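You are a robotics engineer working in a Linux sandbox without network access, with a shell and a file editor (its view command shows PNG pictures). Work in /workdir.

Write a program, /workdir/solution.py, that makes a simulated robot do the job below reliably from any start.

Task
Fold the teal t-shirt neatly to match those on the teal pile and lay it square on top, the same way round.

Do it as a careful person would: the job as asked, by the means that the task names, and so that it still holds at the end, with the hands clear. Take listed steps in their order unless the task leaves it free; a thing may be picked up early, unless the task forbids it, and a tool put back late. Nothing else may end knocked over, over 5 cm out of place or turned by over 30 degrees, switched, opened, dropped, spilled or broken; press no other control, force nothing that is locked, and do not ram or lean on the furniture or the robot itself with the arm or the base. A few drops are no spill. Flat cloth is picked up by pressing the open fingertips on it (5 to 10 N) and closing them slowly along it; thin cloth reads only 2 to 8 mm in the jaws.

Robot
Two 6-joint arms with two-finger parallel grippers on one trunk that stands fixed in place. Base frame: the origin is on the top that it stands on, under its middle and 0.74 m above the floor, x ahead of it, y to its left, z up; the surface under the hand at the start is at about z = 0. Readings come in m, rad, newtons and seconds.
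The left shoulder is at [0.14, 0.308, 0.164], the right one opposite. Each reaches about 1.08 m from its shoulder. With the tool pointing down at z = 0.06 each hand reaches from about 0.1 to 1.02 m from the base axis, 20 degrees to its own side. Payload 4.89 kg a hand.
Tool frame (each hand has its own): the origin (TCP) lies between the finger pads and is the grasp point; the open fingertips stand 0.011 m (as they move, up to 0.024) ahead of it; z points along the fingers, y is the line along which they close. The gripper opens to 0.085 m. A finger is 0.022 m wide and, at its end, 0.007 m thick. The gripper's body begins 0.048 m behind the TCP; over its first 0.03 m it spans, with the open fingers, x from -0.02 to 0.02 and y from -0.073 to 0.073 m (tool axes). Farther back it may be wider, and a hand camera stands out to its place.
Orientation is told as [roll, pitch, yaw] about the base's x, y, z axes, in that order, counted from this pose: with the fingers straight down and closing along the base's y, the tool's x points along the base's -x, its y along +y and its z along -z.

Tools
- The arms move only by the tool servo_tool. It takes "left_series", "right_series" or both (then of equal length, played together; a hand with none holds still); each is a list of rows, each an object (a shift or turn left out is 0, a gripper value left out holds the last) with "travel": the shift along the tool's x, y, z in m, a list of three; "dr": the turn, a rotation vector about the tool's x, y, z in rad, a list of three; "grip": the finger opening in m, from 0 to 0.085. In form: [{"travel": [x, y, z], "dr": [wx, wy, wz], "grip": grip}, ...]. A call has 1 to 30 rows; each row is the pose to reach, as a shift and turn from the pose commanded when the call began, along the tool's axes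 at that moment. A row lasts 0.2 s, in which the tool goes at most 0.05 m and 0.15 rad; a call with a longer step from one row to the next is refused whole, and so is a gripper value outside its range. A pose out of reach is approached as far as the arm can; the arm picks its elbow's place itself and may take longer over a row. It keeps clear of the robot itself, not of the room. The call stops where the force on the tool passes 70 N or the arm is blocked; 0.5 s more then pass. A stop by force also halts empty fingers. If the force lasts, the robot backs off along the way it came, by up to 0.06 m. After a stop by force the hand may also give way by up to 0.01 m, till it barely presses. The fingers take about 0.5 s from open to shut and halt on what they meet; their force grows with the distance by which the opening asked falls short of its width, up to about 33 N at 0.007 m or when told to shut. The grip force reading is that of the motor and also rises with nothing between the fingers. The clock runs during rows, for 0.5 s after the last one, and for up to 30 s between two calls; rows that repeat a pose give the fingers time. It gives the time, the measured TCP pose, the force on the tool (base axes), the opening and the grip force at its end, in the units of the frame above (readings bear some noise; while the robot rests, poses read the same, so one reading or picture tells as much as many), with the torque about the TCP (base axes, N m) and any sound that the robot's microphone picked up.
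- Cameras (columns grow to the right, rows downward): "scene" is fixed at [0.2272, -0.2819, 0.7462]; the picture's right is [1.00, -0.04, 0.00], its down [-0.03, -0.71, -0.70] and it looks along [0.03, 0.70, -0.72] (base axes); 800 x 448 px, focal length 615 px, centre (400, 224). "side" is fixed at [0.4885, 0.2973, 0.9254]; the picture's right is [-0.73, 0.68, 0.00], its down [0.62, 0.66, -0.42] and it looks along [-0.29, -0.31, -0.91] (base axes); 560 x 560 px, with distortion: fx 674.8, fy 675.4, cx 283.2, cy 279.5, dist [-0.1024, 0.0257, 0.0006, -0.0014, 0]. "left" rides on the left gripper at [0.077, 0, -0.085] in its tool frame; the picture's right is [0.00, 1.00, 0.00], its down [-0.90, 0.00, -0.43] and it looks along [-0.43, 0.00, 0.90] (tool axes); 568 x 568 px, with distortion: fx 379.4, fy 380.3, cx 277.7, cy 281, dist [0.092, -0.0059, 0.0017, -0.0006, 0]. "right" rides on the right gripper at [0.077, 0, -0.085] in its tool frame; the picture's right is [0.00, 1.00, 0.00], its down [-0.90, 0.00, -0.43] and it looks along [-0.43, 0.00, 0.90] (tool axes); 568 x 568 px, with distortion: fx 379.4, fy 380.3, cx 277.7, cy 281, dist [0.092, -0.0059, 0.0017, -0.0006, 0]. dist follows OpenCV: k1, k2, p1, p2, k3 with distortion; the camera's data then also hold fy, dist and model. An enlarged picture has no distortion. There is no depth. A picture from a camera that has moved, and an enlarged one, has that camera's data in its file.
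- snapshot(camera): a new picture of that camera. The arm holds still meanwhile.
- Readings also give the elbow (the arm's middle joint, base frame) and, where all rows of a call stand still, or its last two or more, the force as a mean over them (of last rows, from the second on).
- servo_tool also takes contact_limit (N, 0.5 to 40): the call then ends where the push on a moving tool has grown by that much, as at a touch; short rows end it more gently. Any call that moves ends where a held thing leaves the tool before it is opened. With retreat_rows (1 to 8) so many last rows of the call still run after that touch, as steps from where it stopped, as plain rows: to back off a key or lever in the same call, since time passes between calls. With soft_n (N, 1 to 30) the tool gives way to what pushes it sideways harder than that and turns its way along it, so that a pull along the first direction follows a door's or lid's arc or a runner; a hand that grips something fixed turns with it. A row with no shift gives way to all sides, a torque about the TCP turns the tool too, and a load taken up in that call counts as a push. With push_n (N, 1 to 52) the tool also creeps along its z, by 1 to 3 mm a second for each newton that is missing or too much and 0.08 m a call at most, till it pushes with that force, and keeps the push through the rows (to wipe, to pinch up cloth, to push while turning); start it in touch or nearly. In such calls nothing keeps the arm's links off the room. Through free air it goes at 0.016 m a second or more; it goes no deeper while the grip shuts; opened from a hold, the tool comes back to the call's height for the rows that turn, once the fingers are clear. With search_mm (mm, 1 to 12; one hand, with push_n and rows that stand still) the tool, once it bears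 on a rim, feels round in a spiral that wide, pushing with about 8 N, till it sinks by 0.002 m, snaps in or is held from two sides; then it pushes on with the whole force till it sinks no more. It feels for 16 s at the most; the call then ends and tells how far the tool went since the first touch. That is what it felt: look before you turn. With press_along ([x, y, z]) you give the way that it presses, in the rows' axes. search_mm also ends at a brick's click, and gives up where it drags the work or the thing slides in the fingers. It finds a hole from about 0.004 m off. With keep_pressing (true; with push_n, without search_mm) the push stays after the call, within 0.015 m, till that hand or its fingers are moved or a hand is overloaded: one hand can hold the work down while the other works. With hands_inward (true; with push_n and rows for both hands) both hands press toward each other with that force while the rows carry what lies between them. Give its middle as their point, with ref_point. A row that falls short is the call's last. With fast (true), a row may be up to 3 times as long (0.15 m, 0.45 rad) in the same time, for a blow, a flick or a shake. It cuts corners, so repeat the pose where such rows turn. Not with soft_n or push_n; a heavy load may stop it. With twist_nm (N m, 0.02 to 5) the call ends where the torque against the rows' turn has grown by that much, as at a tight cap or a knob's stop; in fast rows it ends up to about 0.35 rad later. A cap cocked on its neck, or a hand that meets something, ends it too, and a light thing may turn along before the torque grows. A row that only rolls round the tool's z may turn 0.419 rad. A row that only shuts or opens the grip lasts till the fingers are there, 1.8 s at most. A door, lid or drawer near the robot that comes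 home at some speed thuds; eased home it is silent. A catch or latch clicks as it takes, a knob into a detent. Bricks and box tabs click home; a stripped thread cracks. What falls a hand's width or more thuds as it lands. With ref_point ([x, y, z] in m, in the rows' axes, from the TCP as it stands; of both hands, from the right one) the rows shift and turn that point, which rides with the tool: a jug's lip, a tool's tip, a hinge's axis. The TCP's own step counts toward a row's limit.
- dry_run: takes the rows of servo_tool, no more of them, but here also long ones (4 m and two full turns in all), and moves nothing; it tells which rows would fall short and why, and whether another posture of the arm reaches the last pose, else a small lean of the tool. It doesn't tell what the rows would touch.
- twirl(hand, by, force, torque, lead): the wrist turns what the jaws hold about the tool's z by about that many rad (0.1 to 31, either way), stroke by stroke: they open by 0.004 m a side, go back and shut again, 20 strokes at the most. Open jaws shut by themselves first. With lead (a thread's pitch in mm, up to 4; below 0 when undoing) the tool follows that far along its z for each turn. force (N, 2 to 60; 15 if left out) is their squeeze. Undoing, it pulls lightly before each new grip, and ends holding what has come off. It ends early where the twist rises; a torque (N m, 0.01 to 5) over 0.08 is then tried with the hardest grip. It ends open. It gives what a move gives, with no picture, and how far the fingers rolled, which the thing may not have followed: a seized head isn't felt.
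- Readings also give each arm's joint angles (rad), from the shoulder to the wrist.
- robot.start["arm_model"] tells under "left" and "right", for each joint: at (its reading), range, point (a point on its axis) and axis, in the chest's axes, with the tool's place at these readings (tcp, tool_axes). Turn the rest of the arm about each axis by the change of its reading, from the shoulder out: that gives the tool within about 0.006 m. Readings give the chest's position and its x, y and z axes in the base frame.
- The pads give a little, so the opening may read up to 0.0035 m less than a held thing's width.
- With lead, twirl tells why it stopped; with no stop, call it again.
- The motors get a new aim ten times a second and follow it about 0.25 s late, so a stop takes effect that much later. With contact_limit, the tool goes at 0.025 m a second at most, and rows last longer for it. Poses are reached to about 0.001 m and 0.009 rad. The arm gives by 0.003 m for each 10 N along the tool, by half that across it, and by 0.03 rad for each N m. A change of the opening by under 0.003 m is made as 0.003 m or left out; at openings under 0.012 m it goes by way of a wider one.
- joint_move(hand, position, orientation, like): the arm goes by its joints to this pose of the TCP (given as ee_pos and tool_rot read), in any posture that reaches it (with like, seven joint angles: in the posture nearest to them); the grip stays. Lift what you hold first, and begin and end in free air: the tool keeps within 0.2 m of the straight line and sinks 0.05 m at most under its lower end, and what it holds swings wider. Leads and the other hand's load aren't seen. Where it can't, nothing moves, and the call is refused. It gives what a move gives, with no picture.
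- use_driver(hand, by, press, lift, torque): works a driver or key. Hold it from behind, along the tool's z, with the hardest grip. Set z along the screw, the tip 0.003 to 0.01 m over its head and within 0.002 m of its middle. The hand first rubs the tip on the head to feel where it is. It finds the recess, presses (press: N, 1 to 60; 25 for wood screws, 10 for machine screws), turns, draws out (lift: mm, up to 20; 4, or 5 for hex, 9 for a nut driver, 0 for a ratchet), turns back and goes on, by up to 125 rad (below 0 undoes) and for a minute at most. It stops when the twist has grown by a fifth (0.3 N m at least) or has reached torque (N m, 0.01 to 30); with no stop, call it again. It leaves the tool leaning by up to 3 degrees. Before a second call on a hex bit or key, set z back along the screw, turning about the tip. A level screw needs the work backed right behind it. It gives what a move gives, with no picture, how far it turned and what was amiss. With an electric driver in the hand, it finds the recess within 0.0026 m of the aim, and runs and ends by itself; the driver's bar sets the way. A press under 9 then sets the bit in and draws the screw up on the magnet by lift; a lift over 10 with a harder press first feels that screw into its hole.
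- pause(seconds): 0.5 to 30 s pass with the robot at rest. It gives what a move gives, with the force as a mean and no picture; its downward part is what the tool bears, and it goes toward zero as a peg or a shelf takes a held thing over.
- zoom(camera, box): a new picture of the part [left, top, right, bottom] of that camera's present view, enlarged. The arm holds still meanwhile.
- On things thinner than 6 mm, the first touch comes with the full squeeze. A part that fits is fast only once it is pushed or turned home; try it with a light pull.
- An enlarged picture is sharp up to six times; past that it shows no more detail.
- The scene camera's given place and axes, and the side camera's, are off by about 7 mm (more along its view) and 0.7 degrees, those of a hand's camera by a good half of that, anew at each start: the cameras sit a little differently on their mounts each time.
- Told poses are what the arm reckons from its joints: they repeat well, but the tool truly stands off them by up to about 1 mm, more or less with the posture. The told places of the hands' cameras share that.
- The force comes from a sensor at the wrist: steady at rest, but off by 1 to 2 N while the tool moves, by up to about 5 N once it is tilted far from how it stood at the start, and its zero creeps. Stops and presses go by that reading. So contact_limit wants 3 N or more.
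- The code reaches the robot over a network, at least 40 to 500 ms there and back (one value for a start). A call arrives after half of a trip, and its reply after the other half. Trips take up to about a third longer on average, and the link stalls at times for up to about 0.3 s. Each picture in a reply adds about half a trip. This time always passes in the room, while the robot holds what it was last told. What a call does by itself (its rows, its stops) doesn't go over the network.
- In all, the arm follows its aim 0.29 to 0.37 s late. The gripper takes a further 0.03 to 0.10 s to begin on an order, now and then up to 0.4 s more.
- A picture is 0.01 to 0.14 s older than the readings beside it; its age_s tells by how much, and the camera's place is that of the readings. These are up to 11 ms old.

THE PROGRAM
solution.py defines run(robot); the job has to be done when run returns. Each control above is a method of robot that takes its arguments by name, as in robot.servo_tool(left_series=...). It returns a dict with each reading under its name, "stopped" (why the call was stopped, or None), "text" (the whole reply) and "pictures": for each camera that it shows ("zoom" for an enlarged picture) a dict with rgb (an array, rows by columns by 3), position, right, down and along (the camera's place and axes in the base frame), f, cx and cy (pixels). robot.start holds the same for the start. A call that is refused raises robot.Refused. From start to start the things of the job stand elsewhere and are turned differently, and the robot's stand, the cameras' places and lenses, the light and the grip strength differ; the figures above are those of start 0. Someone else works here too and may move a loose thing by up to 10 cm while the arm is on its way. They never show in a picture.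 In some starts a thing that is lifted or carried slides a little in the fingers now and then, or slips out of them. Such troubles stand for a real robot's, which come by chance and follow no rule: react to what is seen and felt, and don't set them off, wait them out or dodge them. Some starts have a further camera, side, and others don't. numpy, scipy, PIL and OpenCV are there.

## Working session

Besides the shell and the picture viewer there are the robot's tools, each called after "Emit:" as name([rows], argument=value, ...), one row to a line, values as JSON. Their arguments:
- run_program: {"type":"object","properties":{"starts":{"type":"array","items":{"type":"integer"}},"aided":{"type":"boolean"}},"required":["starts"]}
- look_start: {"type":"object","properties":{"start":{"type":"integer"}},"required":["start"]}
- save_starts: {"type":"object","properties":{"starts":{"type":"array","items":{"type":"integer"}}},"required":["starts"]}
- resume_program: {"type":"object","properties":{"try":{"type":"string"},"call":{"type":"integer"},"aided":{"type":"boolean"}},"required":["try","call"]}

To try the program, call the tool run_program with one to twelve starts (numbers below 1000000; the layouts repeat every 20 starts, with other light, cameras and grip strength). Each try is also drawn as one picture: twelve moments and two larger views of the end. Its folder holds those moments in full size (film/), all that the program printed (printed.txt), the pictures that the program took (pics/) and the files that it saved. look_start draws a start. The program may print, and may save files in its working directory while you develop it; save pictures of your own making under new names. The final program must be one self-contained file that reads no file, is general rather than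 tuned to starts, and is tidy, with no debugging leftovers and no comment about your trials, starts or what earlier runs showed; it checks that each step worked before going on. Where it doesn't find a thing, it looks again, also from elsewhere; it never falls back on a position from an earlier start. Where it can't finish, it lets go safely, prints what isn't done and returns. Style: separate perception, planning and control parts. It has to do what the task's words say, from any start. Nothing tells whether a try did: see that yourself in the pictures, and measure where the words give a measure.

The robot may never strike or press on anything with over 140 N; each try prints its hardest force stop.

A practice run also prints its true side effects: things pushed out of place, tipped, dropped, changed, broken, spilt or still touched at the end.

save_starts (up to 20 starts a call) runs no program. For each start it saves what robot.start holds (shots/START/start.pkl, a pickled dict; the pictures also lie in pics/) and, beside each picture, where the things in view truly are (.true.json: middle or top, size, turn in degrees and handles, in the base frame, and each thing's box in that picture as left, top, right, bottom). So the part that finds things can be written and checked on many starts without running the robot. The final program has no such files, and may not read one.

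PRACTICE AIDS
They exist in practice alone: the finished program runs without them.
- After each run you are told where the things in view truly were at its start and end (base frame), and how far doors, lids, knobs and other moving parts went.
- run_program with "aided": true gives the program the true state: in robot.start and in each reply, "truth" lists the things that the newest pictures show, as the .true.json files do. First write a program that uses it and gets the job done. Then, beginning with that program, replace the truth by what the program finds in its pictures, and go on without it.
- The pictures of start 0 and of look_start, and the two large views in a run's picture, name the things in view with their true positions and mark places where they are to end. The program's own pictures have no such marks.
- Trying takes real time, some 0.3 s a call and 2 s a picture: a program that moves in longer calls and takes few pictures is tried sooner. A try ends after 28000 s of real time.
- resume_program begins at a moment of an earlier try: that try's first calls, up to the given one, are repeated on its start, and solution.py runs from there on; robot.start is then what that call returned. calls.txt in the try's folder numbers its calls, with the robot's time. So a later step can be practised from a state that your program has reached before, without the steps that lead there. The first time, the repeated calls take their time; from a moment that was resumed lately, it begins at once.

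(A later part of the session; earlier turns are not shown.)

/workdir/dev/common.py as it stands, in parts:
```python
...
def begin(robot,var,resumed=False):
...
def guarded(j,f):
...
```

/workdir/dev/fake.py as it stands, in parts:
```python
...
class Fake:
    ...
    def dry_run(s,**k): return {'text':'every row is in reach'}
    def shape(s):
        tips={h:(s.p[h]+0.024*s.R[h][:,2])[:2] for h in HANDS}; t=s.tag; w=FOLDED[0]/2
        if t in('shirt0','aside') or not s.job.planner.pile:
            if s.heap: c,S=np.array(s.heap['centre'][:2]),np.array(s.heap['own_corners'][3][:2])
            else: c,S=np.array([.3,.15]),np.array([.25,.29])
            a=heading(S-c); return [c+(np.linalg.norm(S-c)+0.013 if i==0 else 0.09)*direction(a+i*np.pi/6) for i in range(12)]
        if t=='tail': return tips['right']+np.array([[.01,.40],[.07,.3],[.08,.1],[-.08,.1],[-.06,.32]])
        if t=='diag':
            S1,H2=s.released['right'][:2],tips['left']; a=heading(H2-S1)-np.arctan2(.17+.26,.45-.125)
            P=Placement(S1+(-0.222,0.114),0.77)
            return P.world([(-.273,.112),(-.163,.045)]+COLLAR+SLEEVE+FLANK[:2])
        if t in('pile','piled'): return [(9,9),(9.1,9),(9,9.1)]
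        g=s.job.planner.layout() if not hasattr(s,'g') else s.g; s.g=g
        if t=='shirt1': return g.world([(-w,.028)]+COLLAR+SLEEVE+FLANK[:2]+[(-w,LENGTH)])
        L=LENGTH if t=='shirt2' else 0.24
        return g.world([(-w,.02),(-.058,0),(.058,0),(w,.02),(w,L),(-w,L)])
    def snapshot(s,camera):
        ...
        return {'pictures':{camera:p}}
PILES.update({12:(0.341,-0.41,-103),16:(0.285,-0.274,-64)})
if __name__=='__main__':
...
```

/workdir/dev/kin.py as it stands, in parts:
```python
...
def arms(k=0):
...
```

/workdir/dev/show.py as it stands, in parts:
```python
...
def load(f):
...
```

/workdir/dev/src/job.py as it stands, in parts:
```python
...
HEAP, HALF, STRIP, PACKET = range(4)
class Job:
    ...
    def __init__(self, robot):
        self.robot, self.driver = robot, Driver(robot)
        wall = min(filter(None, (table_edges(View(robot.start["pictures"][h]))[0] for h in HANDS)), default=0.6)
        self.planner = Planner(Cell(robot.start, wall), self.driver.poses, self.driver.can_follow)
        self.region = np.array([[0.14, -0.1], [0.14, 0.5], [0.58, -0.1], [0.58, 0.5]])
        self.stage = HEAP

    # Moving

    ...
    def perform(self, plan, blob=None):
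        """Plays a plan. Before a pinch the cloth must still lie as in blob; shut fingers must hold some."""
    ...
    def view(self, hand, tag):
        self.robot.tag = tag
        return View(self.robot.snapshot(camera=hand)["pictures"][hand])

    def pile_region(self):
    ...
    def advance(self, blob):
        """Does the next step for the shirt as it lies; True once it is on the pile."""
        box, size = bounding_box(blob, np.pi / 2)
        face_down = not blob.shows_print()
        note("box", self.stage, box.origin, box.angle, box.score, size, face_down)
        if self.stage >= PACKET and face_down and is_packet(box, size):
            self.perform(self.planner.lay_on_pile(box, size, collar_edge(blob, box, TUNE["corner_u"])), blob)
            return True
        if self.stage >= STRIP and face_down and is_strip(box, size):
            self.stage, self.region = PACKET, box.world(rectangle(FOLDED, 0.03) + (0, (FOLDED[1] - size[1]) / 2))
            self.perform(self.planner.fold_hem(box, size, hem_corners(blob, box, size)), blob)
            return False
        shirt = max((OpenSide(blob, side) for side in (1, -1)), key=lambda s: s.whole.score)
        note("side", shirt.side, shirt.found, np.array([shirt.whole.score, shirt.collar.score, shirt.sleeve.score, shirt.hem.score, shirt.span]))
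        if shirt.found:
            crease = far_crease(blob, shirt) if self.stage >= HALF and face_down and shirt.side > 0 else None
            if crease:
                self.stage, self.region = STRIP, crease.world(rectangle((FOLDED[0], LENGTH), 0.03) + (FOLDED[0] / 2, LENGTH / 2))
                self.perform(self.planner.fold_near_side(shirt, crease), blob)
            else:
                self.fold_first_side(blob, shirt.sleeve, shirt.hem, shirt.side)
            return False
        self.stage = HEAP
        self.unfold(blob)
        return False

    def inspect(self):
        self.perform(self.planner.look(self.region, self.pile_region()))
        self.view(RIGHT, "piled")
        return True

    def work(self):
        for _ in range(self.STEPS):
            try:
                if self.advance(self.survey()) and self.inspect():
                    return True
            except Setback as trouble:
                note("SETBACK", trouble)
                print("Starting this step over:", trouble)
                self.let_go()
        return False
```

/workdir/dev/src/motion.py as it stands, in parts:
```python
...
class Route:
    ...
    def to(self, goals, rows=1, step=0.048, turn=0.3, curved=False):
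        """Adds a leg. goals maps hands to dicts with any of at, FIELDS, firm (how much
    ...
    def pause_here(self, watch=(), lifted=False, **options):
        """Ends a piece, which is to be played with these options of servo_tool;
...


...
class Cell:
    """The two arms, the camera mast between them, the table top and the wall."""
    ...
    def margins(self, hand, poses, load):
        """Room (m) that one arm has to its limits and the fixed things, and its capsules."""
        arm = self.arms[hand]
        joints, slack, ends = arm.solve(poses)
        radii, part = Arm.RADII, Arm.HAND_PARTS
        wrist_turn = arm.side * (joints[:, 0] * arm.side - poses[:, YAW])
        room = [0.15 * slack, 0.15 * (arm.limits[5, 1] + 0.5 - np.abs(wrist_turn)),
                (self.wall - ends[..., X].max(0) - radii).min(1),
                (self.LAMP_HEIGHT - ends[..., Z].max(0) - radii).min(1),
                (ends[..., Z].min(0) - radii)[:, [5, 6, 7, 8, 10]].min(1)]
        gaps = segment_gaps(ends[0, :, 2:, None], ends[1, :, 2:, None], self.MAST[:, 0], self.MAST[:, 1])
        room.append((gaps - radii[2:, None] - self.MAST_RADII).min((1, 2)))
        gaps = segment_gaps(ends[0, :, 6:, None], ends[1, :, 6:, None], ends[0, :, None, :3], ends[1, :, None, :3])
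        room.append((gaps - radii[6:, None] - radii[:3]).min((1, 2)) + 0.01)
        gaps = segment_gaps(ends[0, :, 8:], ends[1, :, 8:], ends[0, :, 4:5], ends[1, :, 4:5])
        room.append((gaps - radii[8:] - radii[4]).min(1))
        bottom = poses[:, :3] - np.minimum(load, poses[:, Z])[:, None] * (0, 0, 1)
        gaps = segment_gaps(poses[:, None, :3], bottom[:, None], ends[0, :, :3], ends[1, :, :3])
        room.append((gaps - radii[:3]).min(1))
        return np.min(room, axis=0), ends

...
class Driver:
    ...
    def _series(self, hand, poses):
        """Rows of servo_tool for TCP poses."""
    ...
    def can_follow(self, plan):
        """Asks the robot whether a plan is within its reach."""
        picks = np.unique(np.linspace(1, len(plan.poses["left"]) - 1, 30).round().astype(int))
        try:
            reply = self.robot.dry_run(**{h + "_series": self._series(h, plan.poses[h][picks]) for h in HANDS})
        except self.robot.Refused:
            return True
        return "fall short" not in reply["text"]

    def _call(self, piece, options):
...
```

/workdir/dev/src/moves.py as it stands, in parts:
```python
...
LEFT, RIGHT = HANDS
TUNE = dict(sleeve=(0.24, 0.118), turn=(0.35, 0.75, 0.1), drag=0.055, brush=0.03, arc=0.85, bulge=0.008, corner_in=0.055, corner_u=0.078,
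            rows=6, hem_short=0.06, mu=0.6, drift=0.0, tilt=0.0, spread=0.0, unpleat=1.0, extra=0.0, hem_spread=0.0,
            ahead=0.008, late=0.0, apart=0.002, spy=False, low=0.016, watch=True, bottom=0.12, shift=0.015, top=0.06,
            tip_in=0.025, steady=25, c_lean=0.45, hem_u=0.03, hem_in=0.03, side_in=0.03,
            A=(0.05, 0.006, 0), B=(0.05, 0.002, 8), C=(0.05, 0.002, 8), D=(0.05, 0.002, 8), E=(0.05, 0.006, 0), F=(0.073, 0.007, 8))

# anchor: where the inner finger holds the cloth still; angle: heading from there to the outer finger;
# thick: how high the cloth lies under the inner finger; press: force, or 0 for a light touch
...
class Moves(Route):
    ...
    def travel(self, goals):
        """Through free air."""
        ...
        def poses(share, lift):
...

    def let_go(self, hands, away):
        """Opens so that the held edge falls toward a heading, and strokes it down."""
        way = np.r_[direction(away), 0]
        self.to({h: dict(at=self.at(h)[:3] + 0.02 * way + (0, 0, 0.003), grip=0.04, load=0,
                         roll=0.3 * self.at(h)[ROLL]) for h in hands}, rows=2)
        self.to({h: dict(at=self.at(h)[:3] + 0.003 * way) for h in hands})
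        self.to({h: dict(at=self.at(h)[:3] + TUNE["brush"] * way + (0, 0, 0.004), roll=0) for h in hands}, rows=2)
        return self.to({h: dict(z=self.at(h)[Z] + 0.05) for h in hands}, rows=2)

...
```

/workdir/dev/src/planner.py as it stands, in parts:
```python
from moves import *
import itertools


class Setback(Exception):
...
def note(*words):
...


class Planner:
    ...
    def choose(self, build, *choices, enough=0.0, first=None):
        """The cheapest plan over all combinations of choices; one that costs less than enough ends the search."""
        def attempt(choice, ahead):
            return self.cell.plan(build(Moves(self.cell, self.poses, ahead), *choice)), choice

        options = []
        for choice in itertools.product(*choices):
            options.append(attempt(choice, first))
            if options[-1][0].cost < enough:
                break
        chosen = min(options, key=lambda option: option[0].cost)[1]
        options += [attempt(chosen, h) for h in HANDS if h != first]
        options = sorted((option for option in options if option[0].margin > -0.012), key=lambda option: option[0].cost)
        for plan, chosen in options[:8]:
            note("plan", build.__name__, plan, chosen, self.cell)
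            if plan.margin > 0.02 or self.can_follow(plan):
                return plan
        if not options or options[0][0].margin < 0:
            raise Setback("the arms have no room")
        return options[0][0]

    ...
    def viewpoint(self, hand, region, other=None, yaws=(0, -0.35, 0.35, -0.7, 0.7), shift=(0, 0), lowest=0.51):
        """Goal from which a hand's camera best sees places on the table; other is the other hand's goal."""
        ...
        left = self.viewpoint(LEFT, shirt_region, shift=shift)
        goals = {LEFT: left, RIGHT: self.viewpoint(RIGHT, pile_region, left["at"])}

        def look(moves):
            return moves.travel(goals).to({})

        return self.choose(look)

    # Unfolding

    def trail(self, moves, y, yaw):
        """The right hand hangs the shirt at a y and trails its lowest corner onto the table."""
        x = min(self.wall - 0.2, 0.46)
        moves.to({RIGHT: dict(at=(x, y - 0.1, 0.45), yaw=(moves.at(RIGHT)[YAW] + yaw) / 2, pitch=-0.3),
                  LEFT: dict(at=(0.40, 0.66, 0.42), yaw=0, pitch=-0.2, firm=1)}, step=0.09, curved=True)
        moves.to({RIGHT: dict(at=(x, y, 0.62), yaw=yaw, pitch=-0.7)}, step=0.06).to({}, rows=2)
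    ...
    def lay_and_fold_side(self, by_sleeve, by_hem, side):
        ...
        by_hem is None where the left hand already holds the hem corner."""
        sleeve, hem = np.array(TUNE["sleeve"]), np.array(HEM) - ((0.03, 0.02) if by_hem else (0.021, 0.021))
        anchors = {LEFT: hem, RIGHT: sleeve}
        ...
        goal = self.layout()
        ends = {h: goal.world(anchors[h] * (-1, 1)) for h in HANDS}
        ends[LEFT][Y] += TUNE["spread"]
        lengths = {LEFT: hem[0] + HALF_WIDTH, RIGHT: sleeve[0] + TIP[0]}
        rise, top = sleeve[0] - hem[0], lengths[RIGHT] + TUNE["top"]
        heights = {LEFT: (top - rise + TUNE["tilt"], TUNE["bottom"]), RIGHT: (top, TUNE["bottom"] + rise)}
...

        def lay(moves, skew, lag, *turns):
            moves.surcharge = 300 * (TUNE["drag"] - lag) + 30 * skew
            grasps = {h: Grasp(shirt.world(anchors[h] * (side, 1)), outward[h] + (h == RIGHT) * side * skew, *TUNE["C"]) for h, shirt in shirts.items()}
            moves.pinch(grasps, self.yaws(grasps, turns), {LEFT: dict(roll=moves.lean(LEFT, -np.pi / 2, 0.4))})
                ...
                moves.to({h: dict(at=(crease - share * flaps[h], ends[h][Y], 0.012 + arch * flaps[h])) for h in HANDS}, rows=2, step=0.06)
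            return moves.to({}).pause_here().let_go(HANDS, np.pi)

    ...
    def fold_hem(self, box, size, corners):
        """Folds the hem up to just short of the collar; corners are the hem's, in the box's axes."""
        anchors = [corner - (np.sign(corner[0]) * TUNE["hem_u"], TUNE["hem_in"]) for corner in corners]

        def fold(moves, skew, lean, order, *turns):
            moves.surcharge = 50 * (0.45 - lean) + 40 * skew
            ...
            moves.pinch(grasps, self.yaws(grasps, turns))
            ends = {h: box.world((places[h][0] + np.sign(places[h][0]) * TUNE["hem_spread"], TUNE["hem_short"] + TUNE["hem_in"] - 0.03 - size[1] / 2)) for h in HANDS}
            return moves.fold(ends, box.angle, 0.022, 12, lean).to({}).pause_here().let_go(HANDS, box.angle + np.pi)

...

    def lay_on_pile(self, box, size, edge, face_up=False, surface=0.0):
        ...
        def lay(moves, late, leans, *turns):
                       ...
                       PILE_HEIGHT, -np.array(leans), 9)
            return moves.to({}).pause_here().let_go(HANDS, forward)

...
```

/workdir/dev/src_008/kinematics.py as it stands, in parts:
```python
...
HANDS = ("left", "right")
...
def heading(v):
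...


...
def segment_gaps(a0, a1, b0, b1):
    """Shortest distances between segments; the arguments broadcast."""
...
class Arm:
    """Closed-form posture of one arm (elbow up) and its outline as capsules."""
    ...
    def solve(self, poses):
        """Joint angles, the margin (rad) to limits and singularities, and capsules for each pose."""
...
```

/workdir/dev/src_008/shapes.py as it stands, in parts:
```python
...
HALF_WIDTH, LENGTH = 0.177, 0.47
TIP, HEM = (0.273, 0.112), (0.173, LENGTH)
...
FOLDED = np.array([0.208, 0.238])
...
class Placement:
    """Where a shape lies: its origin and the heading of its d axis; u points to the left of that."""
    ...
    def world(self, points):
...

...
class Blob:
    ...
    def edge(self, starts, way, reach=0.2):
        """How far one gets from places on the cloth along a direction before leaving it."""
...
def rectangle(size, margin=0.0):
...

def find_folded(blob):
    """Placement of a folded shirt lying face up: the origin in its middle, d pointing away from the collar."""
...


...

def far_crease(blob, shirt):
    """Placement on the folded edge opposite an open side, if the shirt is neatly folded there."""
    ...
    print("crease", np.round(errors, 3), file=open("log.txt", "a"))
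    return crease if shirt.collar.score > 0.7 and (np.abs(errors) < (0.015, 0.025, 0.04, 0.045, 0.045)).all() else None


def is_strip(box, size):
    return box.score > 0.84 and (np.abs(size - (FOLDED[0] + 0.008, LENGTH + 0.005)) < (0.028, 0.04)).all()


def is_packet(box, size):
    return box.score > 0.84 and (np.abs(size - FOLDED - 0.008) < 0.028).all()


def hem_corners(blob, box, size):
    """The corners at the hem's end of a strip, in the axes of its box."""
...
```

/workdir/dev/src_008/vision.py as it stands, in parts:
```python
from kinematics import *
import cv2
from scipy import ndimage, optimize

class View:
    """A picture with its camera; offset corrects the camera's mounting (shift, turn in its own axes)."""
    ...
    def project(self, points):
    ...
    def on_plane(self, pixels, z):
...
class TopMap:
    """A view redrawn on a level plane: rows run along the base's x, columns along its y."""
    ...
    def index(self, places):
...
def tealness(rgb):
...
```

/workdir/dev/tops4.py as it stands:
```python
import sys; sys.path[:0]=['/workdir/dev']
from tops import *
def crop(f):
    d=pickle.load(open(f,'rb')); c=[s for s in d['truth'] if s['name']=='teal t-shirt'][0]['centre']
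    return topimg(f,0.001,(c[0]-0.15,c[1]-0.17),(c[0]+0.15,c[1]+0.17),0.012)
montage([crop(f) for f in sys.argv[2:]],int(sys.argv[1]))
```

```bash
cd /workdir; python dev/tops4.py 5 $(ls runs/009_start*/*shirt3.pkl); cp dev/v.png dev/m0.png; python dev/tops3.py 4 $(ls runs/009_start*/*shirt2.pkl); cat dev/tops3.py; grep -h -A12 "# box 2" runs/009_start{8,13,1}/log.txt | cut -c1-200 | grep -v snaps
```

```text
import sys; sys.path[:0]=['/workdir/dev']
from tops import *
montage([topimg(f,0.0022,(0.1,-0.17),(0.7,0.47)) for f in sys.argv[2:]],int(sys.argv[1]))
  # box 2 [0.51, 0.139] 1.535 0.866 [0.242, 0.46] True
  plan fold cost 48 margin 0.018 [0, 0.45, -1, 0, 0] cpu 13.5
[41 dry_r] 6s every row is in reach
[42 servo] 4s n8 sim 8.2 t=88.9 l [0.603,0.366,0.136] [-0.1,-0.1,-0.0] F[0.5,-0.4,-0.1] o0.0404 r [0.436,0.372,0.131] [-0.1,-0.6,-0.0] F[0.0,0.8,-0.4] o0.04
  # mismatch left 0.0
  # mismatch right 0.0
[45 servo] 12s n4 sim 1.7 t=90.6 l [0.603,0.366,0.03] [-0.1,-0.1,-0.0] F[0.0,0.4,0.6] o0.0404 r [0.437,0.371,0.027] [-0.1,-0.5,-0.0] F[0.2,1.3,2.1] o0.0404
[46 servo] 198s n24 sim 5.5 t=96.1 l [0.587,-0.055,0.043] [0.5,-0.1,-0.0] F[-0.2,1.0,0.0] o0.0016 r [0.422,-0.049,0.044] [0.4,-0.5,-0.0] F[0.7,1.0,2.0] o0.0028
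[47 servo] 51s n7 sim 2.0 t=98.1 l [0.586,-0.098,0.101] [0.0,-0.1,-0.0] F[-0.5,-0.2,0.0] o0.0404 r [0.42,-0.092,0.101] [-0.0,-0.5,-0.0] F[-0.4,0.6,-0.6] o0.0396
[48 servo] 4s n6 sim 2.0 t=100.1 l [0.534,0.027,0.418] [0.0,0.1,-0.0] F[0.3,0.5,0.5] o0.0852 r [0.278,-0.198,0.412] [-0.0,0.2,-0.4] F[-1.3,1.3,0.4] o0.0852
--
  # box 2 [0.51, 0.143] 1.415 0.9 [0.212, 0.487] True
  plan fold cost 70 margin 0.018 [0, 0.45, -1, 0, 0] cpu 13.1
[41 dry_r] 6s every row is in reach
[42 servo] 5s n8 sim 7.7 t=91.3 l [0.605,0.375,0.134] [-0.1,-0.2,-0.2] F[-0.4,-0.2,0.2] o0.0396 r [0.456,0.379,0.131] [-0.1,-0.7,-0.2] F[-1.1,0.9,2.5] o0.04
  # mismatch left 0.0
  # mismatch right 0.0
[45 servo] 18s n4 sim 1.9 t=93.2 l [0.606,0.375,0.029] [-0.1,-0.2,-0.2] F[-0.9,-0.6,0.8] o0.0396 r [0.457,0.379,0.026] [-0.1,-0.7,-0.2] F[-0.7,0.3,5.9] o0.04
[46 servo] 182s n24 sim 5.6 t=98.8 l [0.539,-0.069,0.041] [0.4,0.0,-0.2] F[0.2,0.2,2.1] o0.0015 r [0.391,-0.046,0.043] [0.4,-0.6,-0.2] F[-1.0,-0.1,1.8] o0.002
[47 servo] 75s n7 sim 2.2 t=101.0 l [0.533,-0.111,0.098] [0.0,0.0,-0.2] F[-0.3,0.2,0.2] o0.0396 r [0.386,-0.088,0.1] [-0.0,-0.5,-0.2] F[-0.1,1.1,1.4] o0.04
[48 servo] 3s n8 sim 2.5 t=103.5 l [0.55,0.019,0.41] [-0.0,0.2,-0.0] F[0.0,0.4,0.2] o0.0853 r [0.335,-0.212,0.412] [-0.0,0.2,0.3] F[0.1,0.4,-1.0] o0.0848
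--
  # box 2 [0.49, 0.13] 1.479 0.924 [0.212, 0.472] True
  plan fold cost 47 margin 0.019 [0, 0.45, -1, 0, 0] cpu 13.5
[42 dry_r] 6s every row is in reach
[43 servo] 4s n8 sim 9.0 t=96.9 l [0.577,0.362,0.133] [-0.1,-0.1,-0.1] F[0.2,-0.4,0.0] o0.0402 r [0.424,0.363,0.132] [-0.1,-0.6,-0.1] F[-0.9,-2.2,-0.7] o0.0406
  # mismatch left 0.0
  # mismatch right 0.0
[46 servo] 14s n4 sim 2.3 t=99.2 l [0.577,0.362,0.028] [-0.1,-0.1,-0.1] F[0.1,-0.1,0.2] o0.0402 r [0.426,0.363,0.028] [-0.1,-0.5,-0.1] F[-0.6,-1.0,2.5] o0.0406
[47 servo] 238s n24 sim 5.7 t=104.9 l [0.541,-0.072,0.042] [0.4,0.1,-0.1] F[0.1,-0.6,1.1] o0.0016 r [0.385,-0.059,0.044] [0.4,-0.5,-0.1] F[-0.7,-1.7,-0.6] o0.0027
[48 servo] 71s n7 sim 2.2 t=107.1 l [0.537,-0.115,0.099] [-0.0,0.1,-0.1] F[0.5,-0.6,-0.3] o0.0406 r [0.381,-0.101,0.101] [-0.0,-0.5,-0.1] F[-1.0,-1.6,-1.1] o0.041
[49 servo] 3s n6 sim 2.3 t=109.4 l [0.54,0.013,0.41] [0.0,0.2,-0.0] F[0.3,-0.3,-0.1] o0.085 r [0.334,-0.262,0.412] [-0.0,0.2,0.3] F[0.6,0.7,-0.1] o0.0846
```

View /workdir/dev/m0.png

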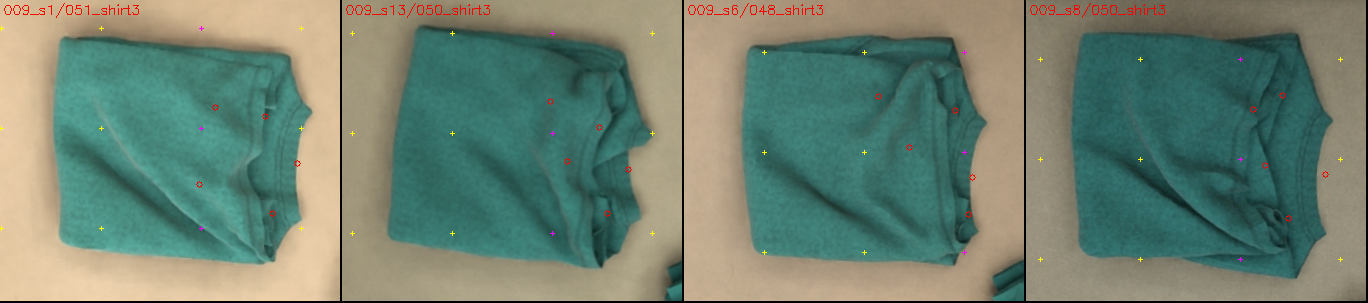

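View /workdir/dev/v.png

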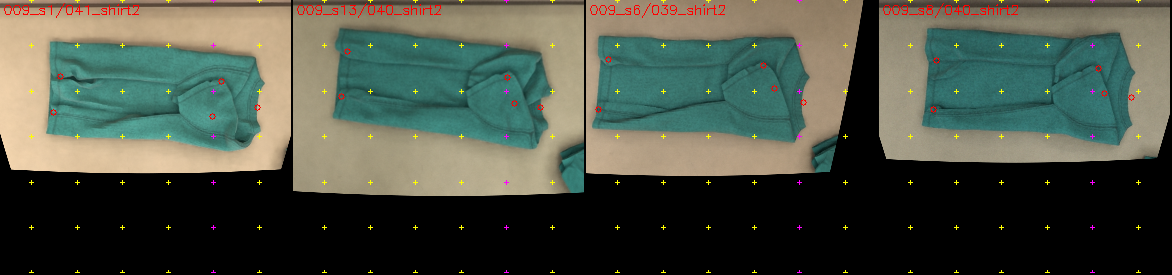

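```bash
cd /workdir; python - <<'EOF'
import sys,pickle; sys.path[:0]=['dev','dev/src']
from motion import *
np.set_printoptions(precision=3,suppress=True,linewidth=170)
st=pickle.load(open('shots/8/start.pkl','rb')); cell=Cell(st,2.0)
d=pickle.load(open('runs/009_start8/063_fail.pkl','rb'))['reading']
print({k:v for k,v in d.items() if k not in('text','truth')})
P=np.array([[*d['right_ee_pos'],*d['right_tool_rot'],0]]); P=np.vstack([P,P+(0.025,-0.005,-0.018,0,0,0,0),[0.098,-0.238,0.263,-0.4,0,-1.8,0]])
j,s,e=cell.arms['right'].solve(P); print(j,s)
for i in range(3):
    g=segment_gaps(e[0,i,:,None],e[1,i,:,None],e[0,i,None],e[1,i,None])-Arm.RADII[:,None]-Arm.RADII
    print(g[5:,:5]); print('mast',(segment_gaps(e[0,i,:,None],e[1,i,:,None],cell.MAST[:,0],cell.MAST[:,1])-Arm.RADII[:,None]-cell.MAST_RADII).T)
print(e[:,0].transpose(1,0,2).reshape(-1,6))
EOF
python dev/show.py 448 2 runs/009_start8/film/11*.png runs/009_start8/film/10*.png shots/8/pics/000_scene.png shots/8/pics/000_side.png 2>&1 | tail -1; ls shots/8/pics
```

```text
{'stopped': None, 'time': 116.6, 'left_ee_pos': [0.2005, -0.0839, 0.2116], 'left_tool_rot': [-0.415, -0.304, -1.763], 'left_contact_force': [-0.6, -2.7, 1.9], 'left_wrist_torque': [0.13, -0.14, 0.06], 'left_opening': 0.008, 'left_gripper_force': 21.8, 'left_joint angles': [0.812, 0.098, 0.0, 1.854, 1.759, 1.096, -1.061], 'left_elbow': [0.083, 0.3848, 0.5871], 'right_ee_pos': [0.1419, -0.2484, 0.2258], 'right_tool_rot': [-0.407, 0.043, -1.768], 'right_contact_force': [0.1, 3.8, 0.1], 'right_wrist_torque': [-0.17, -0.23, 0.07], 'right_opening': 0.0072, 'right_gripper_force': 14.9, 'right_joint angles': [0.051, -0.794, 0.0, 2.304, 1.124, 1.435, 1.784], 'right_elbow': [-0.2431, -0.4291, 0.462], 'right hand out of reach, approached as far as the arm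 can': "row 2 (row 2: the arm would meet the robot's body; short by 0.029 m and 0.052 rad)", "left joints allow a turn about the tool's z of": [1.92, -4.014], "right joints allow a turn about the tool's z of": [1.222, -4.712], 'chest position': [0.0002, 0.0, 0.1639], 'chest axes': [[1.0, 0.0001, 0.0], [-0.0001, 1.0, 0.0], [0.0, 0.0, 1.0]]}
[[ 0.053 -0.793  2.304  1.124  1.434  1.785]
 [ 0.022 -0.727  2.332  1.214  1.446  1.756]
 [ 0.185 -0.854  2.222  0.999  1.413  1.955]] [0.257 0.341 0.162]
[[ 0.214  0.229  0.191  0.287 -0.09 ]
 [ 0.237  0.226  0.186  0.274  0.044]
 [ 0.139  0.105  0.109  0.35   0.076]
 [ 0.135  0.084  0.086  0.332  0.171]
 [ 0.11   0.035  0.043  0.382  0.248]
 [ 0.142  0.13   0.135  0.361  0.109]]
mast [[0.296 0.171 0.189 0.431 0.472 0.395 0.392 0.283 0.269 0.234 0.251]
 [0.323 0.193 0.209 0.242 0.358 0.293 0.287 0.275 0.256 0.252 0.244]]
[[ 0.203  0.218  0.184  0.287 -0.09 ]
 [ 0.229  0.218  0.177  0.273  0.044]
 [ 0.138  0.105  0.11   0.363  0.076]
 [ 0.131  0.081  0.085  0.346  0.169]
 [ 0.112  0.043  0.051  0.401  0.247]
 [ 0.141  0.131  0.136  0.374  0.108]]
mast [[0.296 0.171 0.189 0.427 0.467 0.389 0.389 0.288 0.271 0.241 0.256]
 [0.323 0.194 0.208 0.22  0.353 0.307 0.3   0.291 0.271 0.266 0.262]]
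[[ 0.244  0.259  0.212  0.287 -0.09 ]
 [ 0.261  0.252  0.207  0.274  0.044]
 [ 0.156  0.124  0.124  0.332  0.076]
 [ 0.148  0.109  0.105  0.313  0.175]
 [ 0.12   0.049  0.056  0.353  0.247]
 [ 0.162  0.15   0.149  0.337  0.108]]
mast [[0.296 0.172 0.19  0.461 0.491 0.414 0.397 0.284 0.273 0.231 0.251]
 [0.323 0.192 0.211 0.298 0.372 0.27  0.266 0.244 0.227 0.227 0.213]]
[[ 0.06  -0.42   0.004  0.06  -0.42   0.164]
 [ 0.06  -0.42   0.164  0.052 -0.273  0.164]
 [ 0.053 -0.286  0.164 -0.249 -0.302  0.462]
 [-0.25  -0.289  0.462 -0.242 -0.436  0.462]
 [-0.242 -0.436  0.462  0.149 -0.415  0.486]
 [ 0.149 -0.429  0.486  0.141 -0.281  0.486]
 [ 0.128 -0.282  0.491  0.234 -0.277  0.448]
 [ 0.24  -0.278  0.462  0.184 -0.261  0.327]
 [ 0.136 -0.251  0.31   0.205 -0.263  0.28 ]
 [ 0.139 -0.248  0.227  0.145 -0.249  0.225]
 [ 0.182 -0.313  0.343  0.194 -0.181  0.316]]
000_left.json
000_left.png
000_left.true.json
000_right.json
000_right.png
000_right.true.json
000_scene.json
000_scene.png
000_scene.true.json
000_side.json
000_side.png
000_side.true.json
```

```bash
cd /workdir; cp -r dev/src dev/src_009; python - <<'EOF'
import re
def sub(f,a,b,n=1):
    p='/workdir/dev/src/'+f; s=open(p).read(); assert s.count(a)>=1,(f,a); open(p,'w').write(s.replace(a,b) if n==0 else s.replace(a,b,n))
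sub('vision.py','import cv2\n','import itertools\nimport cv2\n')
open('/workdir/dev/src/vision.py','a').write('''

class TableGrain:
    """The fine pattern of the bare table top in a view."""

    PATCH, REACH = 16, 12

    def __init__(self, view, wall):
        self.top = TopMap(view, 0.0, (0.1, -0.5), (wall + 0.01, 0.5))
        shade = np.log(self.top.rgb.astype(np.float32).mean(-1) + 10)
        fine = cv2.GaussianBlur(shade, (0, 0), 0.8) - cv2.GaussianBlur(shade, (0, 0), 2.5)
        plain = self.top.seen & (np.abs(fine) < 0.04) & (tealness(self.top.rgb) < 0.08)
        self.bare = ndimage.binary_erosion(plain, iterations=7)
        self.pattern = np.clip(fine, -0.012, 0.012) * self.bare

    def twins(self, other):
        """Pairs of pixels, of this view and the other, that show the same spot."""
        half, rim, pairs = self.PATCH, self.PATCH + self.REACH, []
        shared = cv2.blur((self.bare & other.bare).astype(np.float32), (2 * half, 2 * half))
        for i, j in itertools.product(*(range(rim, count - rim, 20) for count in shared.shape)):
            if shared[i, j] < 0.85:
                continue
            scores = cv2.matchTemplate(other.pattern[i - rim:i + rim, j - rim:j + rim],
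                                       self.pattern[i - half:i + half, j - half:j + half], cv2.TM_CCOEFF_NORMED)
            row, column = np.unravel_index(scores[1:-1, 1:-1].argmax(), np.subtract(scores.shape, 2))
            peak = scores[row:row + 3, column:column + 3]
            if peak[1, 1] > 0.35 and peak.argmax() == 4:
                finer = [(c - a) / (4 * b - 2 * a - 2 * c) for a, b, c in (peak[:, 1], peak[1])]
                place = self.top.places[i, j] + self.top.cell * (np.add((row, column), finer) + 1 - self.REACH)
                pairs.append((self.top.pixels[i, j], other.top.view.project(np.r_[place, 0])))
        return np.reshape(pairs, (-1, 2, 2))


def camera_offsets(shots, wall):
    """How each hand's camera sits on its mount, from (hand, picture) pairs that show the table."""
    grains = [TableGrain(View(picture), wall) for _, picture in shots]
    twins = [(a, b, grains[a].twins(grains[b])) for a, b in itertools.combinations(range(len(shots)), 2)]

    def offsets(guess):
        return dict(zip(HANDS, guess.reshape(2, 6) * np.repeat([0.004, 0.005], 3)))

    def errors(guess):
        views = [View(picture, offsets(guess)[hand]) for hand, picture in shots]
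        gaps = [views[a].on_plane(pairs[:, 0], 0) - views[b].on_plane(pairs[:, 1], 0) for a, b, pairs in twins if len(pairs)]
        return np.concatenate([guess] + [gap.ravel() / 0.001 for gap in gaps])

    guess = np.zeros(12)
    for loss in ("soft_l1", "cauchy"):
        guess = optimize.least_squares(errors, guess, loss=loss).x
    return offsets(guess)
''')
sub('motion.py','room.append((gaps - radii[6:, None] - radii[:3]).min((1, 2)) + 0.01)','room.append((gaps - radii[6:, None] - radii[:3]).min((1, 2)) - 0.035)')
sub('motion.py','''        picks = np.unique(np.linspace(1, len(plan.poses["left"]) - 1, 30).round().astype(int))
        try:
            reply = self.robot.dry_run(**{h + "_series": self._series(h, plan.poses[h][picks]) for h in HANDS})
        except self.robot.Refused:
            return True
        return "fall short" not in reply["text"]
''','''        stride = -(-(len(plan.poses["left"]) - 1) // 30)
        for first in range(1, stride + 1):
            try:
                reply = self.robot.dry_run(**{h + "_series": self._series(h, plan.poses[h][first::stride]) for h in HANDS})
            except self.robot.Refused:
                continue
            if "fall short" in reply["text"]:
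                return False
        return True
''')
sub('planner.py','from moves import *\nimport itertools\n','from moves import *\n')
sub('planner.py','''        options = []
        for choice in itertools.product(*choices):
            options.append(attempt(choice, first))
            if options[-1][0].cost < enough:
                break
        chosen = min(options, key=lambda option: option[0].cost)[1]
        options += [attempt(chosen, h) for h in HANDS if h != first]
        options = sorted((option for option in options if option[0].margin > -0.012), key=lambda option: option[0].cost)
        for plan, chosen in options[:8]:
            note("plan", build.__name__, plan, chosen, self.cell)
            if plan.margin > 0.02 or self.can_follow(plan):
                return plan
''','''        def workable(plan, choice):
            note("plan", build.__name__, plan, choice, self.cell)
            return plan.margin > 0.02 or self.can_follow(plan)

        options = []
        for choice in itertools.product(*choices):
            options.append(attempt(choice, first))
            if options[-1][0].cost < enough and workable(*options[-1]):
                return options[-1][0]
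        best = min(options, key=lambda option: option[0].cost)[1]
        options += [attempt(best, h) for h in HANDS if h != first]
        options = sorted((option for option in options if option[0].margin > -0.012), key=lambda option: option[0].cost)
        for plan, choice in options[:8]:
            if plan.cost >= enough and workable(plan, choice):
                return plan
''')
sub('planner.py','''    # Unfolding
''','''    def glance(self, yaw, height):
        """Both cameras look at the table ahead of them, turned by a yaw."""
        regions = [(self.wall - 0.2, y) + rectangle((0.1, 0.1)) for y in (0.2, -0.2)]
        left = self.viewpoint(LEFT, regions[0], yaws=(yaw,), lowest=height)
        goals = {LEFT: left, RIGHT: self.viewpoint(RIGHT, regions[1], left["at"], yaws=(yaw,), lowest=height)}

        def look(moves):
            return moves.travel(goals).to({})

        return self.choose(look)

    # Unfolding
''')
sub('job.py','''        self.stage = HEAP

    # Moving''','''        self.stage, self.offsets = HEAP, None

    # Moving''')
sub('job.py','''        return View(self.robot.snapshot(camera=hand)["pictures"][hand])
''','''        return View(self.robot.snapshot(camera=hand)["pictures"][hand], self.offsets[hand])

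    def calibrate(self):
        """Finds how the hand cameras sit from a few views of the table."""
        shots = [(hand, self.robot.start["pictures"][hand]) for hand in HANDS]
        self.robot.tag = "cal"
        for yaw, height in ((0.9, 0.3), (0, 0.55), (-0.9, 0.36)):
            self.perform(self.planner.glance(yaw, height))
            shots += [(hand, self.robot.snapshot(camera=hand)["pictures"][hand]) for hand in HANDS]
        self.offsets = camera_offsets(shots, self.planner.wall)
        note("offsets", self.offsets[LEFT] * 1000, self.offsets[RIGHT] * 1000)
''')
sub('job.py','''            try:
                if self.advance''','''            try:
                if self.offsets is None:
                    self.calibrate()
                if self.advance''')
EOF
sed -n 1,60p dev/expv.py; cat dev/exp6.py | head -20
```

```text
"""verbose planning: explains every candidate of the builders named in $B"""
from common import *
import itertools
orig=planner.Planner.choose
def choose(self,build,*choices,**k):
    if build.__qualname__.split('.')[1] in os.environ.get('B','').split(','):
        R=[(self.cell.plan(build(Moves(self.cell,self.poses,k.get('first')),*c)),c) for c in itertools.product(*choices)]
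        for p,c in sorted(R,key=lambda r:r[0].cost)[:int(os.environ.get('N',4))]:
            print('cand',c,'cost %.0f margin %.3f'%(p.cost,p.margin)); explain(self.cell,p,float(os.environ.get('LIM',0.012)),lambda *w:print(*w))
    return orig(self,build,*choices,**k)
planner.Planner.choose=choose
def run(robot):
    j,s=begin(robot,{})
    guarded(j,j.work)
from common import *
VAR={0:{},1:dict(drift=0.05,hem_spread=0.006),2:dict(drift=0.09,low=0.024),3:dict(spread=0.02,hem_short=0.05),5:dict(tilt=0.05,spread=0.01),8:dict(tilt=0.05,spread=0.01,drift=0.05,hem_spread=0.006),
 9:dict(tilt=-0.04,spread=-0.01,extra=0.015,late=0.03),10:dict(extra=0.015),11:dict(spread=0.035,corner_in=0.045,hem_short=0.05),13:dict(drift=0.05,spread=0.02,extra=0.015,apart=0.006),15:dict(tilt=0.09,spread=0.012,brush=0.045),17:dict(drift=-0.05,extra=0.03,late=-0.015)}
def run(robot):
    j,s=begin(robot,VAR)
    guarded(j,j.work)
    if getattr(robot,'fake',None) is not True:
        from calib import calib
        calib(j,s,30)
```

```bash
cd /workdir; python - <<'EOF'
def sub(f,a,b,n=1):
    p='/workdir/dev/src/'+f; s=open(p).read(); assert s.count(a)>=1,(f,a); open(p,'w').write(s.replace(a,b) if n==0 else s.replace(a,b,n))
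s=open('dev/src/moves.py').read()
a=s.index('TUNE = '); b=s.index('# anchor: where')
s=s[:a]+'''TUNE = dict(sleeve=(0.24, 0.118), c_sleeve=(0.21, 0.098), turn=(0.35, 0.75, 0.1), drag=0.055, brush=0.03, c_brush=0.04, f_brush=0.035,
            arc=0.85, bulge=0.008, corner_in=0.055, corner_u=0.078,
            rows=6, hem_short=0.06, mu=0.6, drift=0.0, tilt=0.0, spread=0.0, unpleat=1.0, extra=0.0, hem_spread=0.0,
            ahead=0.012, late=0.0, apart=0.002, spy=False, low=0.018, watch=True, bottom=0.12, shift=0.0, top=0.05,
            tip_in=0.022, steady=25, c_lean=0.45, hem_u=0.03, hem_in=0.02, side_in=0.02, c_skew=0.0, lax=1.0, c_lead=0.0,
            A=(0.05, 0.006, 0), B=(0.05, 0.002, 8), C=(0.05, 0.002, 8), CS=(0.055, 0.002, 8), D=(0.04, 0.002, 8), E=(0.04, 0.004, 6), F=(0.073, 0.007, 8))

'''+s[b:]
open('dev/src/moves.py','w').write(s)
sub('moves.py','def let_go(self, hands, away):','def let_go(self, hands, away, stroke=0.03):')
sub('moves.py','TUNE["brush"] * way','stroke * way')
sub('planner.py','''sleeve, hem = np.array(TUNE["sleeve"]), np.array(HEM) - ((0.03, 0.02) if by_hem''','''sleeve, hem = np.array(TUNE["c_sleeve"]), np.array(HEM) - ((0.03, 0.02) if by_hem''')
sub('planner.py','''outward[h] + (h == RIGHT) * side * skew, *TUNE["C"]) for''','''outward[h] + (h == RIGHT) * side * (skew + TUNE["c_skew"]), *TUNE["CS" if h == RIGHT else "C"]) for''')
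sub('planner.py','''        ends[LEFT][Y] += TUNE["spread"]
''','''        ends[LEFT][Y] += TUNE["spread"]
        ends[RIGHT][X] += TUNE["c_lead"]
''')
sub('planner.py','''            return moves.to({}).pause_here().let_go(HANDS, np.pi)''','''            return moves.to({}).pause_here().let_go(HANDS, np.pi, TUNE["c_brush"])''')
sub('planner.py','''            return moves.to({}).pause_here().let_go(HANDS, forward)''','''            return moves.to({}).pause_here().let_go(HANDS, forward, TUNE["f_brush"])''')
sub('planner.py','''        anchors = [corner - (np.sign(corner[0]) * TUNE["hem_u"], TUNE["hem_in"]) for corner in corners]
''','''        anchors = [corner - (np.sign(corner[0]) * TUNE["hem_u"], TUNE["hem_in"]) for corner in corners]
        crease = (np.mean(anchors, 0)[1] + TUNE["hem_short"] + TUNE["hem_in"] - 0.03 - size[1] / 2) / 2
''')
sub('planner.py','''TUNE["hem_short"] + TUNE["hem_in"] - 0.03 - size[1] / 2)) for h in HANDS}''','''2 * crease - places[h][1])) for h in HANDS}''')
sub('shapes.py','''def find_folded(blob):''','''def centred(blob, box, size):
    """A box moved onto the line midway between a blob's sides, and the blob's mean width there."""
    depths = np.linspace(0.05 - size[1] / 2, size[1] / 2 - 0.025, 11)
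    left, right = (blob.edge(box.world(np.c_[0 * depths, depths]), side * box.axes[0]) for side in (1, -1))
    slope, middle = np.polyfit(depths, (left - right) / 2, 1)
    return Placement(box.world((middle, 0)), box.angle + np.arctan(slope), box.score), np.mean(left + right)


def find_folded(blob):''')
sub('shapes.py','''(np.abs(errors) < (0.015, 0.025, 0.04, 0.045, 0.045)).all()''','''(np.abs(errors) < lax * np.array([0.015, 0.025, 0.04, 0.045, 0.045])).all()''')
sub('shapes.py','def far_crease(blob, shirt):','def far_crease(blob, shirt, lax):')
sub('shapes.py','shirt.collar.score > 0.7 and','shirt.collar.score > 0.7 / lax and')
sub('shapes.py','''def is_strip(box, size):
    return box.score > 0.84 and (np.abs(size - (FOLDED[0] + 0.008, LENGTH + 0.005)) < (0.028, 0.04)).all()''','''def is_strip(box, size, lax):
    return 1 - box.score < 0.16 * lax and (np.abs(size - (FOLDED[0] + 0.008, LENGTH + 0.005)) < lax * np.array([0.028, 0.04])).all()''')
sub('shapes.py','''def is_packet(box, size):
    return box.score > 0.84 and (np.abs(size - FOLDED - 0.008) < 0.028).all()''','''def is_packet(box, size, lax):
    return 1 - box.score < 0.16 * lax and (np.abs(size - FOLDED - 0.008) < 0.028 * lax).all()''')
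sub('job.py','is_packet(box, size):\n','is_packet(box, size, TUNE["lax"]):\n            box, width = centred(blob, box, size)\n            note("packet", box.origin, box.angle, width)\n')
sub('job.py','is_strip(box, size):\n','is_strip(box, size, TUNE["lax"]):\n            box, width = centred(blob, box, size)\n            note("strip", box.origin, box.angle, width, *hem_corners(blob, box, size))\n')
sub('job.py','far_crease(blob, shirt) if','far_crease(blob, shirt, TUNE["lax"]) if')
sub('job.py','''key=lambda s: s.whole.score)
''','''key=lambda s: s.found + s.whole.score + 0.2 * (s.side > 0 and face_down))
''')
sub('job.py','''        self.view(RIGHT, "piled")
''','''        self.view(RIGHT, "piled")
        for shift in (0.3, 0), (0.15, 0.3):
            self.perform(self.planner.peek(shift))
            self.view(RIGHT, "oblique")
''')
sub('planner.py','''    def glance(self''','''    def peek(self, shift):
        place = self.pile.world((shift[1], -shift[0])) if shift[1] == 0 else self.pile.origin + shift
        place[X] = min(place[X], self.wall - 0.16)
        yaw = heading(place - self.pile.origin)

        def look(moves, z, pitch):
            moves.surcharge = 100 * z
            return moves.travel({RIGHT: dict(at=(*place, z), yaw=yaw, pitch=pitch, firm=60), LEFT: {**self.LEFT_PARKS[1], "firm": 1}}).to({})

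        return self.choose(look, (0.12, 0.2), (0.6, 0.4))

    def glance(self''')
EOF
cat > dev/exp8.py <<'EOF'
from common import *
def run(robot):
    j,s=begin(robot,{'setbacks':0})
    guarded(j,j.work)
EOF
sed -i "s/if t in('shirt0','aside') or/if t in('shirt0','aside','cal') or/; s/if t in('pile','piled'): return/if t in('pile','piled','oblique'): return/" dev/fake.py
sed -i 's/^PILES.update({12:(0.341,-0.41,-103),16:(0.285,-0.274,-64)})/PILES.update({12:(0.341,-0.41,-103),16:(0.285,-0.274,-64),8:(0.22,-0.18,-100)})/' dev/fake.py
time dev/allfake.sh exp8 $(seq 0 19)
```

```text
== 0 hang:38/0.023[0.2,1.979] lay:136/0.010[0.0,(0.4,0.45),1,1]  DONE True
== 1 hang:35/0.021[0.2,1.393] fold:39/0.010[0.25,1,0] look:6/0.010[] lay:186/-0.005[0.015,(0.4,0.45),1,1]  DONE True
== 2 hang:28/0.027[0.2,1.544] fold:21/0.009[0.45,0,1] lay:79/0.011[0.0,(0.4,0.45),1,1]  DONE True
== 3 hang:53/0.013[0.28,1.095] fold:186/0.003[0.8,0.45,-1,0,0] lay:207/0.004[0.0,(0.4,0.45),1,1]  DONE True
== 4 hang:29/0.042[0.2,1.107] lay:78/0.011[0.0,(0.4,0.45),1,1]  DONE True
== 5 hang:29/0.022[0.28,1.32] fold:99/0.013[0.8,0.45,-1,0,0] lay:238/-0.006[0.045,(0.4,0.45),1,1]  DONE True
== 6 hang:40/0.024[0.28,-1.142] fold:69/0.023[0.8,0.45,-1,0,0] lay:57/0.007[0.0,(0.4,0.45),1,1]  DONE True
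== 7 hang:30/0.042[0.2,1.296] lay:128/0.003[0.03,(0.4,0.45),1,1]  DONE True
== 8 hang:46/0.019[0.2,2.023] lay:171/0.004[0.0,(0.4,0.45),1,1]  DONE True
== 9 hang:31/0.027[0.2,1.414] fold:21/0.009[0.45,1,1] lay:91/0.006[0.0,(0.4,0.45),1,1]  DONE True
== 10 hang:36/0.022[0.28,1.792] fold:65/0.000[0.25,1,0] fold:188/0.004[0.8,0.45,-1,0,0] lay:120/0.012[0.0,(0.4,0.45),1,1]  DONE True
why left 6-6/39 [0.28, 0.44, 0.09, 0.05, -0.4, -1.57, 0.04] room 0.000 slack 0.23 wall 0.292 between 0.189 (4,7) [-1.09, -0.66, 2.63, 1.63, 1.34, -2.68]
== 11 hang:33/0.027[0.2,2.07] lay:160/0.009[0.0,(0.4,0.45),1,1]  DONE True
== 12 hang:28/0.023[0.28,1.119] fold:79/0.017[0.8,0.45,-1,0,0] lay:120/-0.003[0.0,(0.4,0.45),1,1]  DONE True
== 13 hang:31/0.026[0.2,1.72] lay:159/0.007[0.0,(0.7,0.45),1,1]  DONE True
== 14 hang:30/0.028[0.2,1.648] lay:76/0.009[0.0,(0.4,0.45),1,0]  DONE True
== 15 hang:30/0.023[0.2,1.853] fold:21/0.008[0.45,0,0] lay:105/0.002[0.0,(0.4,0.45),1,1]  DONE True
why right 45-46/64 [0.12, -0.31, 0.25, -0.4, 0.0, -1.19, 0.0] room 0.002 slack 0.17 wall 0.474 between 0.012 (10,10) [0.06, -0.85, 2.25, 1.01, 1.7, 1.27]
== 16 hang:35/0.017[0.28,1.218]  [36 snaps] 0s fail
== 17 hang:31/0.021[0.2,1.363] lay:102/0.011[0.0,(0.4,0.45),1,1]  DONE True
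== 18 hang:29/0.042[0.2,1.544]  [34 snaps] 0s fail
== 19 hang:30/0.032[0.2,1.107] fold:23/0.008[0.45,0,0]  DONE True
real	2m54.900s
user	5m25.538s
sys	0m7.719s
```

```bash
cd /workdir; for k in 16 18; do grep -v "snaps\|servo" /tmp/f_start$k/log.txt | tail -8 | cut -c1-220; done; grep -B1 -A3 "servo" /tmp/f_start0/log.txt | head -24 | cut -c1-200
```

```text
  plan take cost 12 margin 0.022 [-0.131] cpu 5.4
     !! STOP contact
  # taut 0.56
  plan lay cost 15 margin 0.026 [] cpu 5.7
  # sleeve [0.372, -0.1] 0.82 0.716 1
  plan down cost 14 margin 0.039 [0.35] cpu 6.4
  # SETBACK no sleeve lies open
ABORT too many setbacks
  plan take cost 12 margin 0.039 [-0.157] cpu 5.7
     !! STOP contact
  # taut 0.56
  plan lay cost 12 margin 0.025 [] cpu 6.0
  # sleeve [0.439, -0.097] 0.87 0.643 1
  plan down cost 14 margin 0.035 [0.35] cpu 6.7
  # SETBACK no sleeve lies open
ABORT too many setbacks
wall 0.68
[1 servo] 0s n4 sim 1.6 t=1.6 l [0.522,0.253,0.208] [-0.0,0.1,0.9] F[0,0,0] o0.085 r [0.522,-0.147,0.208] [0.0,0.1,0.9] F[0,0,0] o0.085
[2 snaps] 0s cal
[3 snaps] 0s cal
[4 servo] 0s n4 sim 1.6 t=3.2 l [0.557,0.2,0.465] [-0.0,0.0,-0.0] F[0,0,0] o0.085 r [0.557,-0.2,0.465] [-0.0,0.0,0.0] F[0,0,0] o0.085
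[5 snaps] 0s cal
[6 snaps] 0s cal
[7 servo] 0s n4 sim 1.6 t=4.8 l [0.522,0.147,0.268] [0.0,0.1,-0.9] F[0,0,0] o0.085 r [0.522,-0.253,0.268] [0.0,0.1,-0.9] F[0,0,0] o0.085
[8 snaps] 0s cal
[9 snaps] 0s cal
  # offsets [0.158, 0.736, -0.776, -1.012, -0.257, -0.568] [-0.158, -0.814, 0.936, 0.82, -0.297, 0.027]
[10 servo] 0s n4 sim 1.6 t=6.4 l [0.419,0.2,0.563] [-0.0,0.2,-0.0] F[0,0,0] o0.085 r [0.384,-0.275,0.563] [-0.0,0.2,-0.0] F[0,0,0] o0.085
[11 snaps] 0s pile
  # pile [0.23, -0.193] -64.983 0.981
[12 snaps] 0s shirt0
--
  # side 1 False [0.239, 0.668, 0.454, 0.25, 0.166]
[13 servo] 0s n5 sim 1.8 t=8.2 l [0.294,0.5,0.453] [0.0,0.5,0.4] F[0,0,0] o0.085 r [0.285,-0.173,0.413] [0.0,0.2,0.4] F[0,0,0] o0.085
[14 snaps] 0s aside
  plan hang cost 38 margin 0.023 [0.2, 1.979] cpu 4.4
[15 servo] 0s n12 sim 3.2 t=11.4 l [0.0,0.848,0.462] [-0.0,-0.2,1.8] F[0,0,0] o0.085 r [0.228,0.33,0.136] [-0.1,-0.4,2.0] F[0,0,0] o0.05
[16 servo] 0s n4 sim 1.6 t=13.0 l [0.0,0.848,0.462] [-0.0,-0.2,1.8] F[0,0,0] o0.085 r [0.228,0.33,0.03] [-0.1,-0.4,2.0] F[0,0,0] o0.05
[17 servo] 0s n11 sim 3.0 t=16.0 l [0.0,0.848,0.462] [-0.0,-0.2,1.8] F[0,0,0] o0.085 r [0.249,0.338,0.041] [-0.2,-0.4,2.0] F[0,0,0] o0.004
[18 servo] 0s n29 sim 6.6 t=22.6 l [0.514,0.127,0.363] [0.0,0.2,-0.4] F[0,0,0] o0.085 r [0.446,-0.181,0.385] [-0.2,-0.6,0.4] F[0,0,0] o0.004
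```

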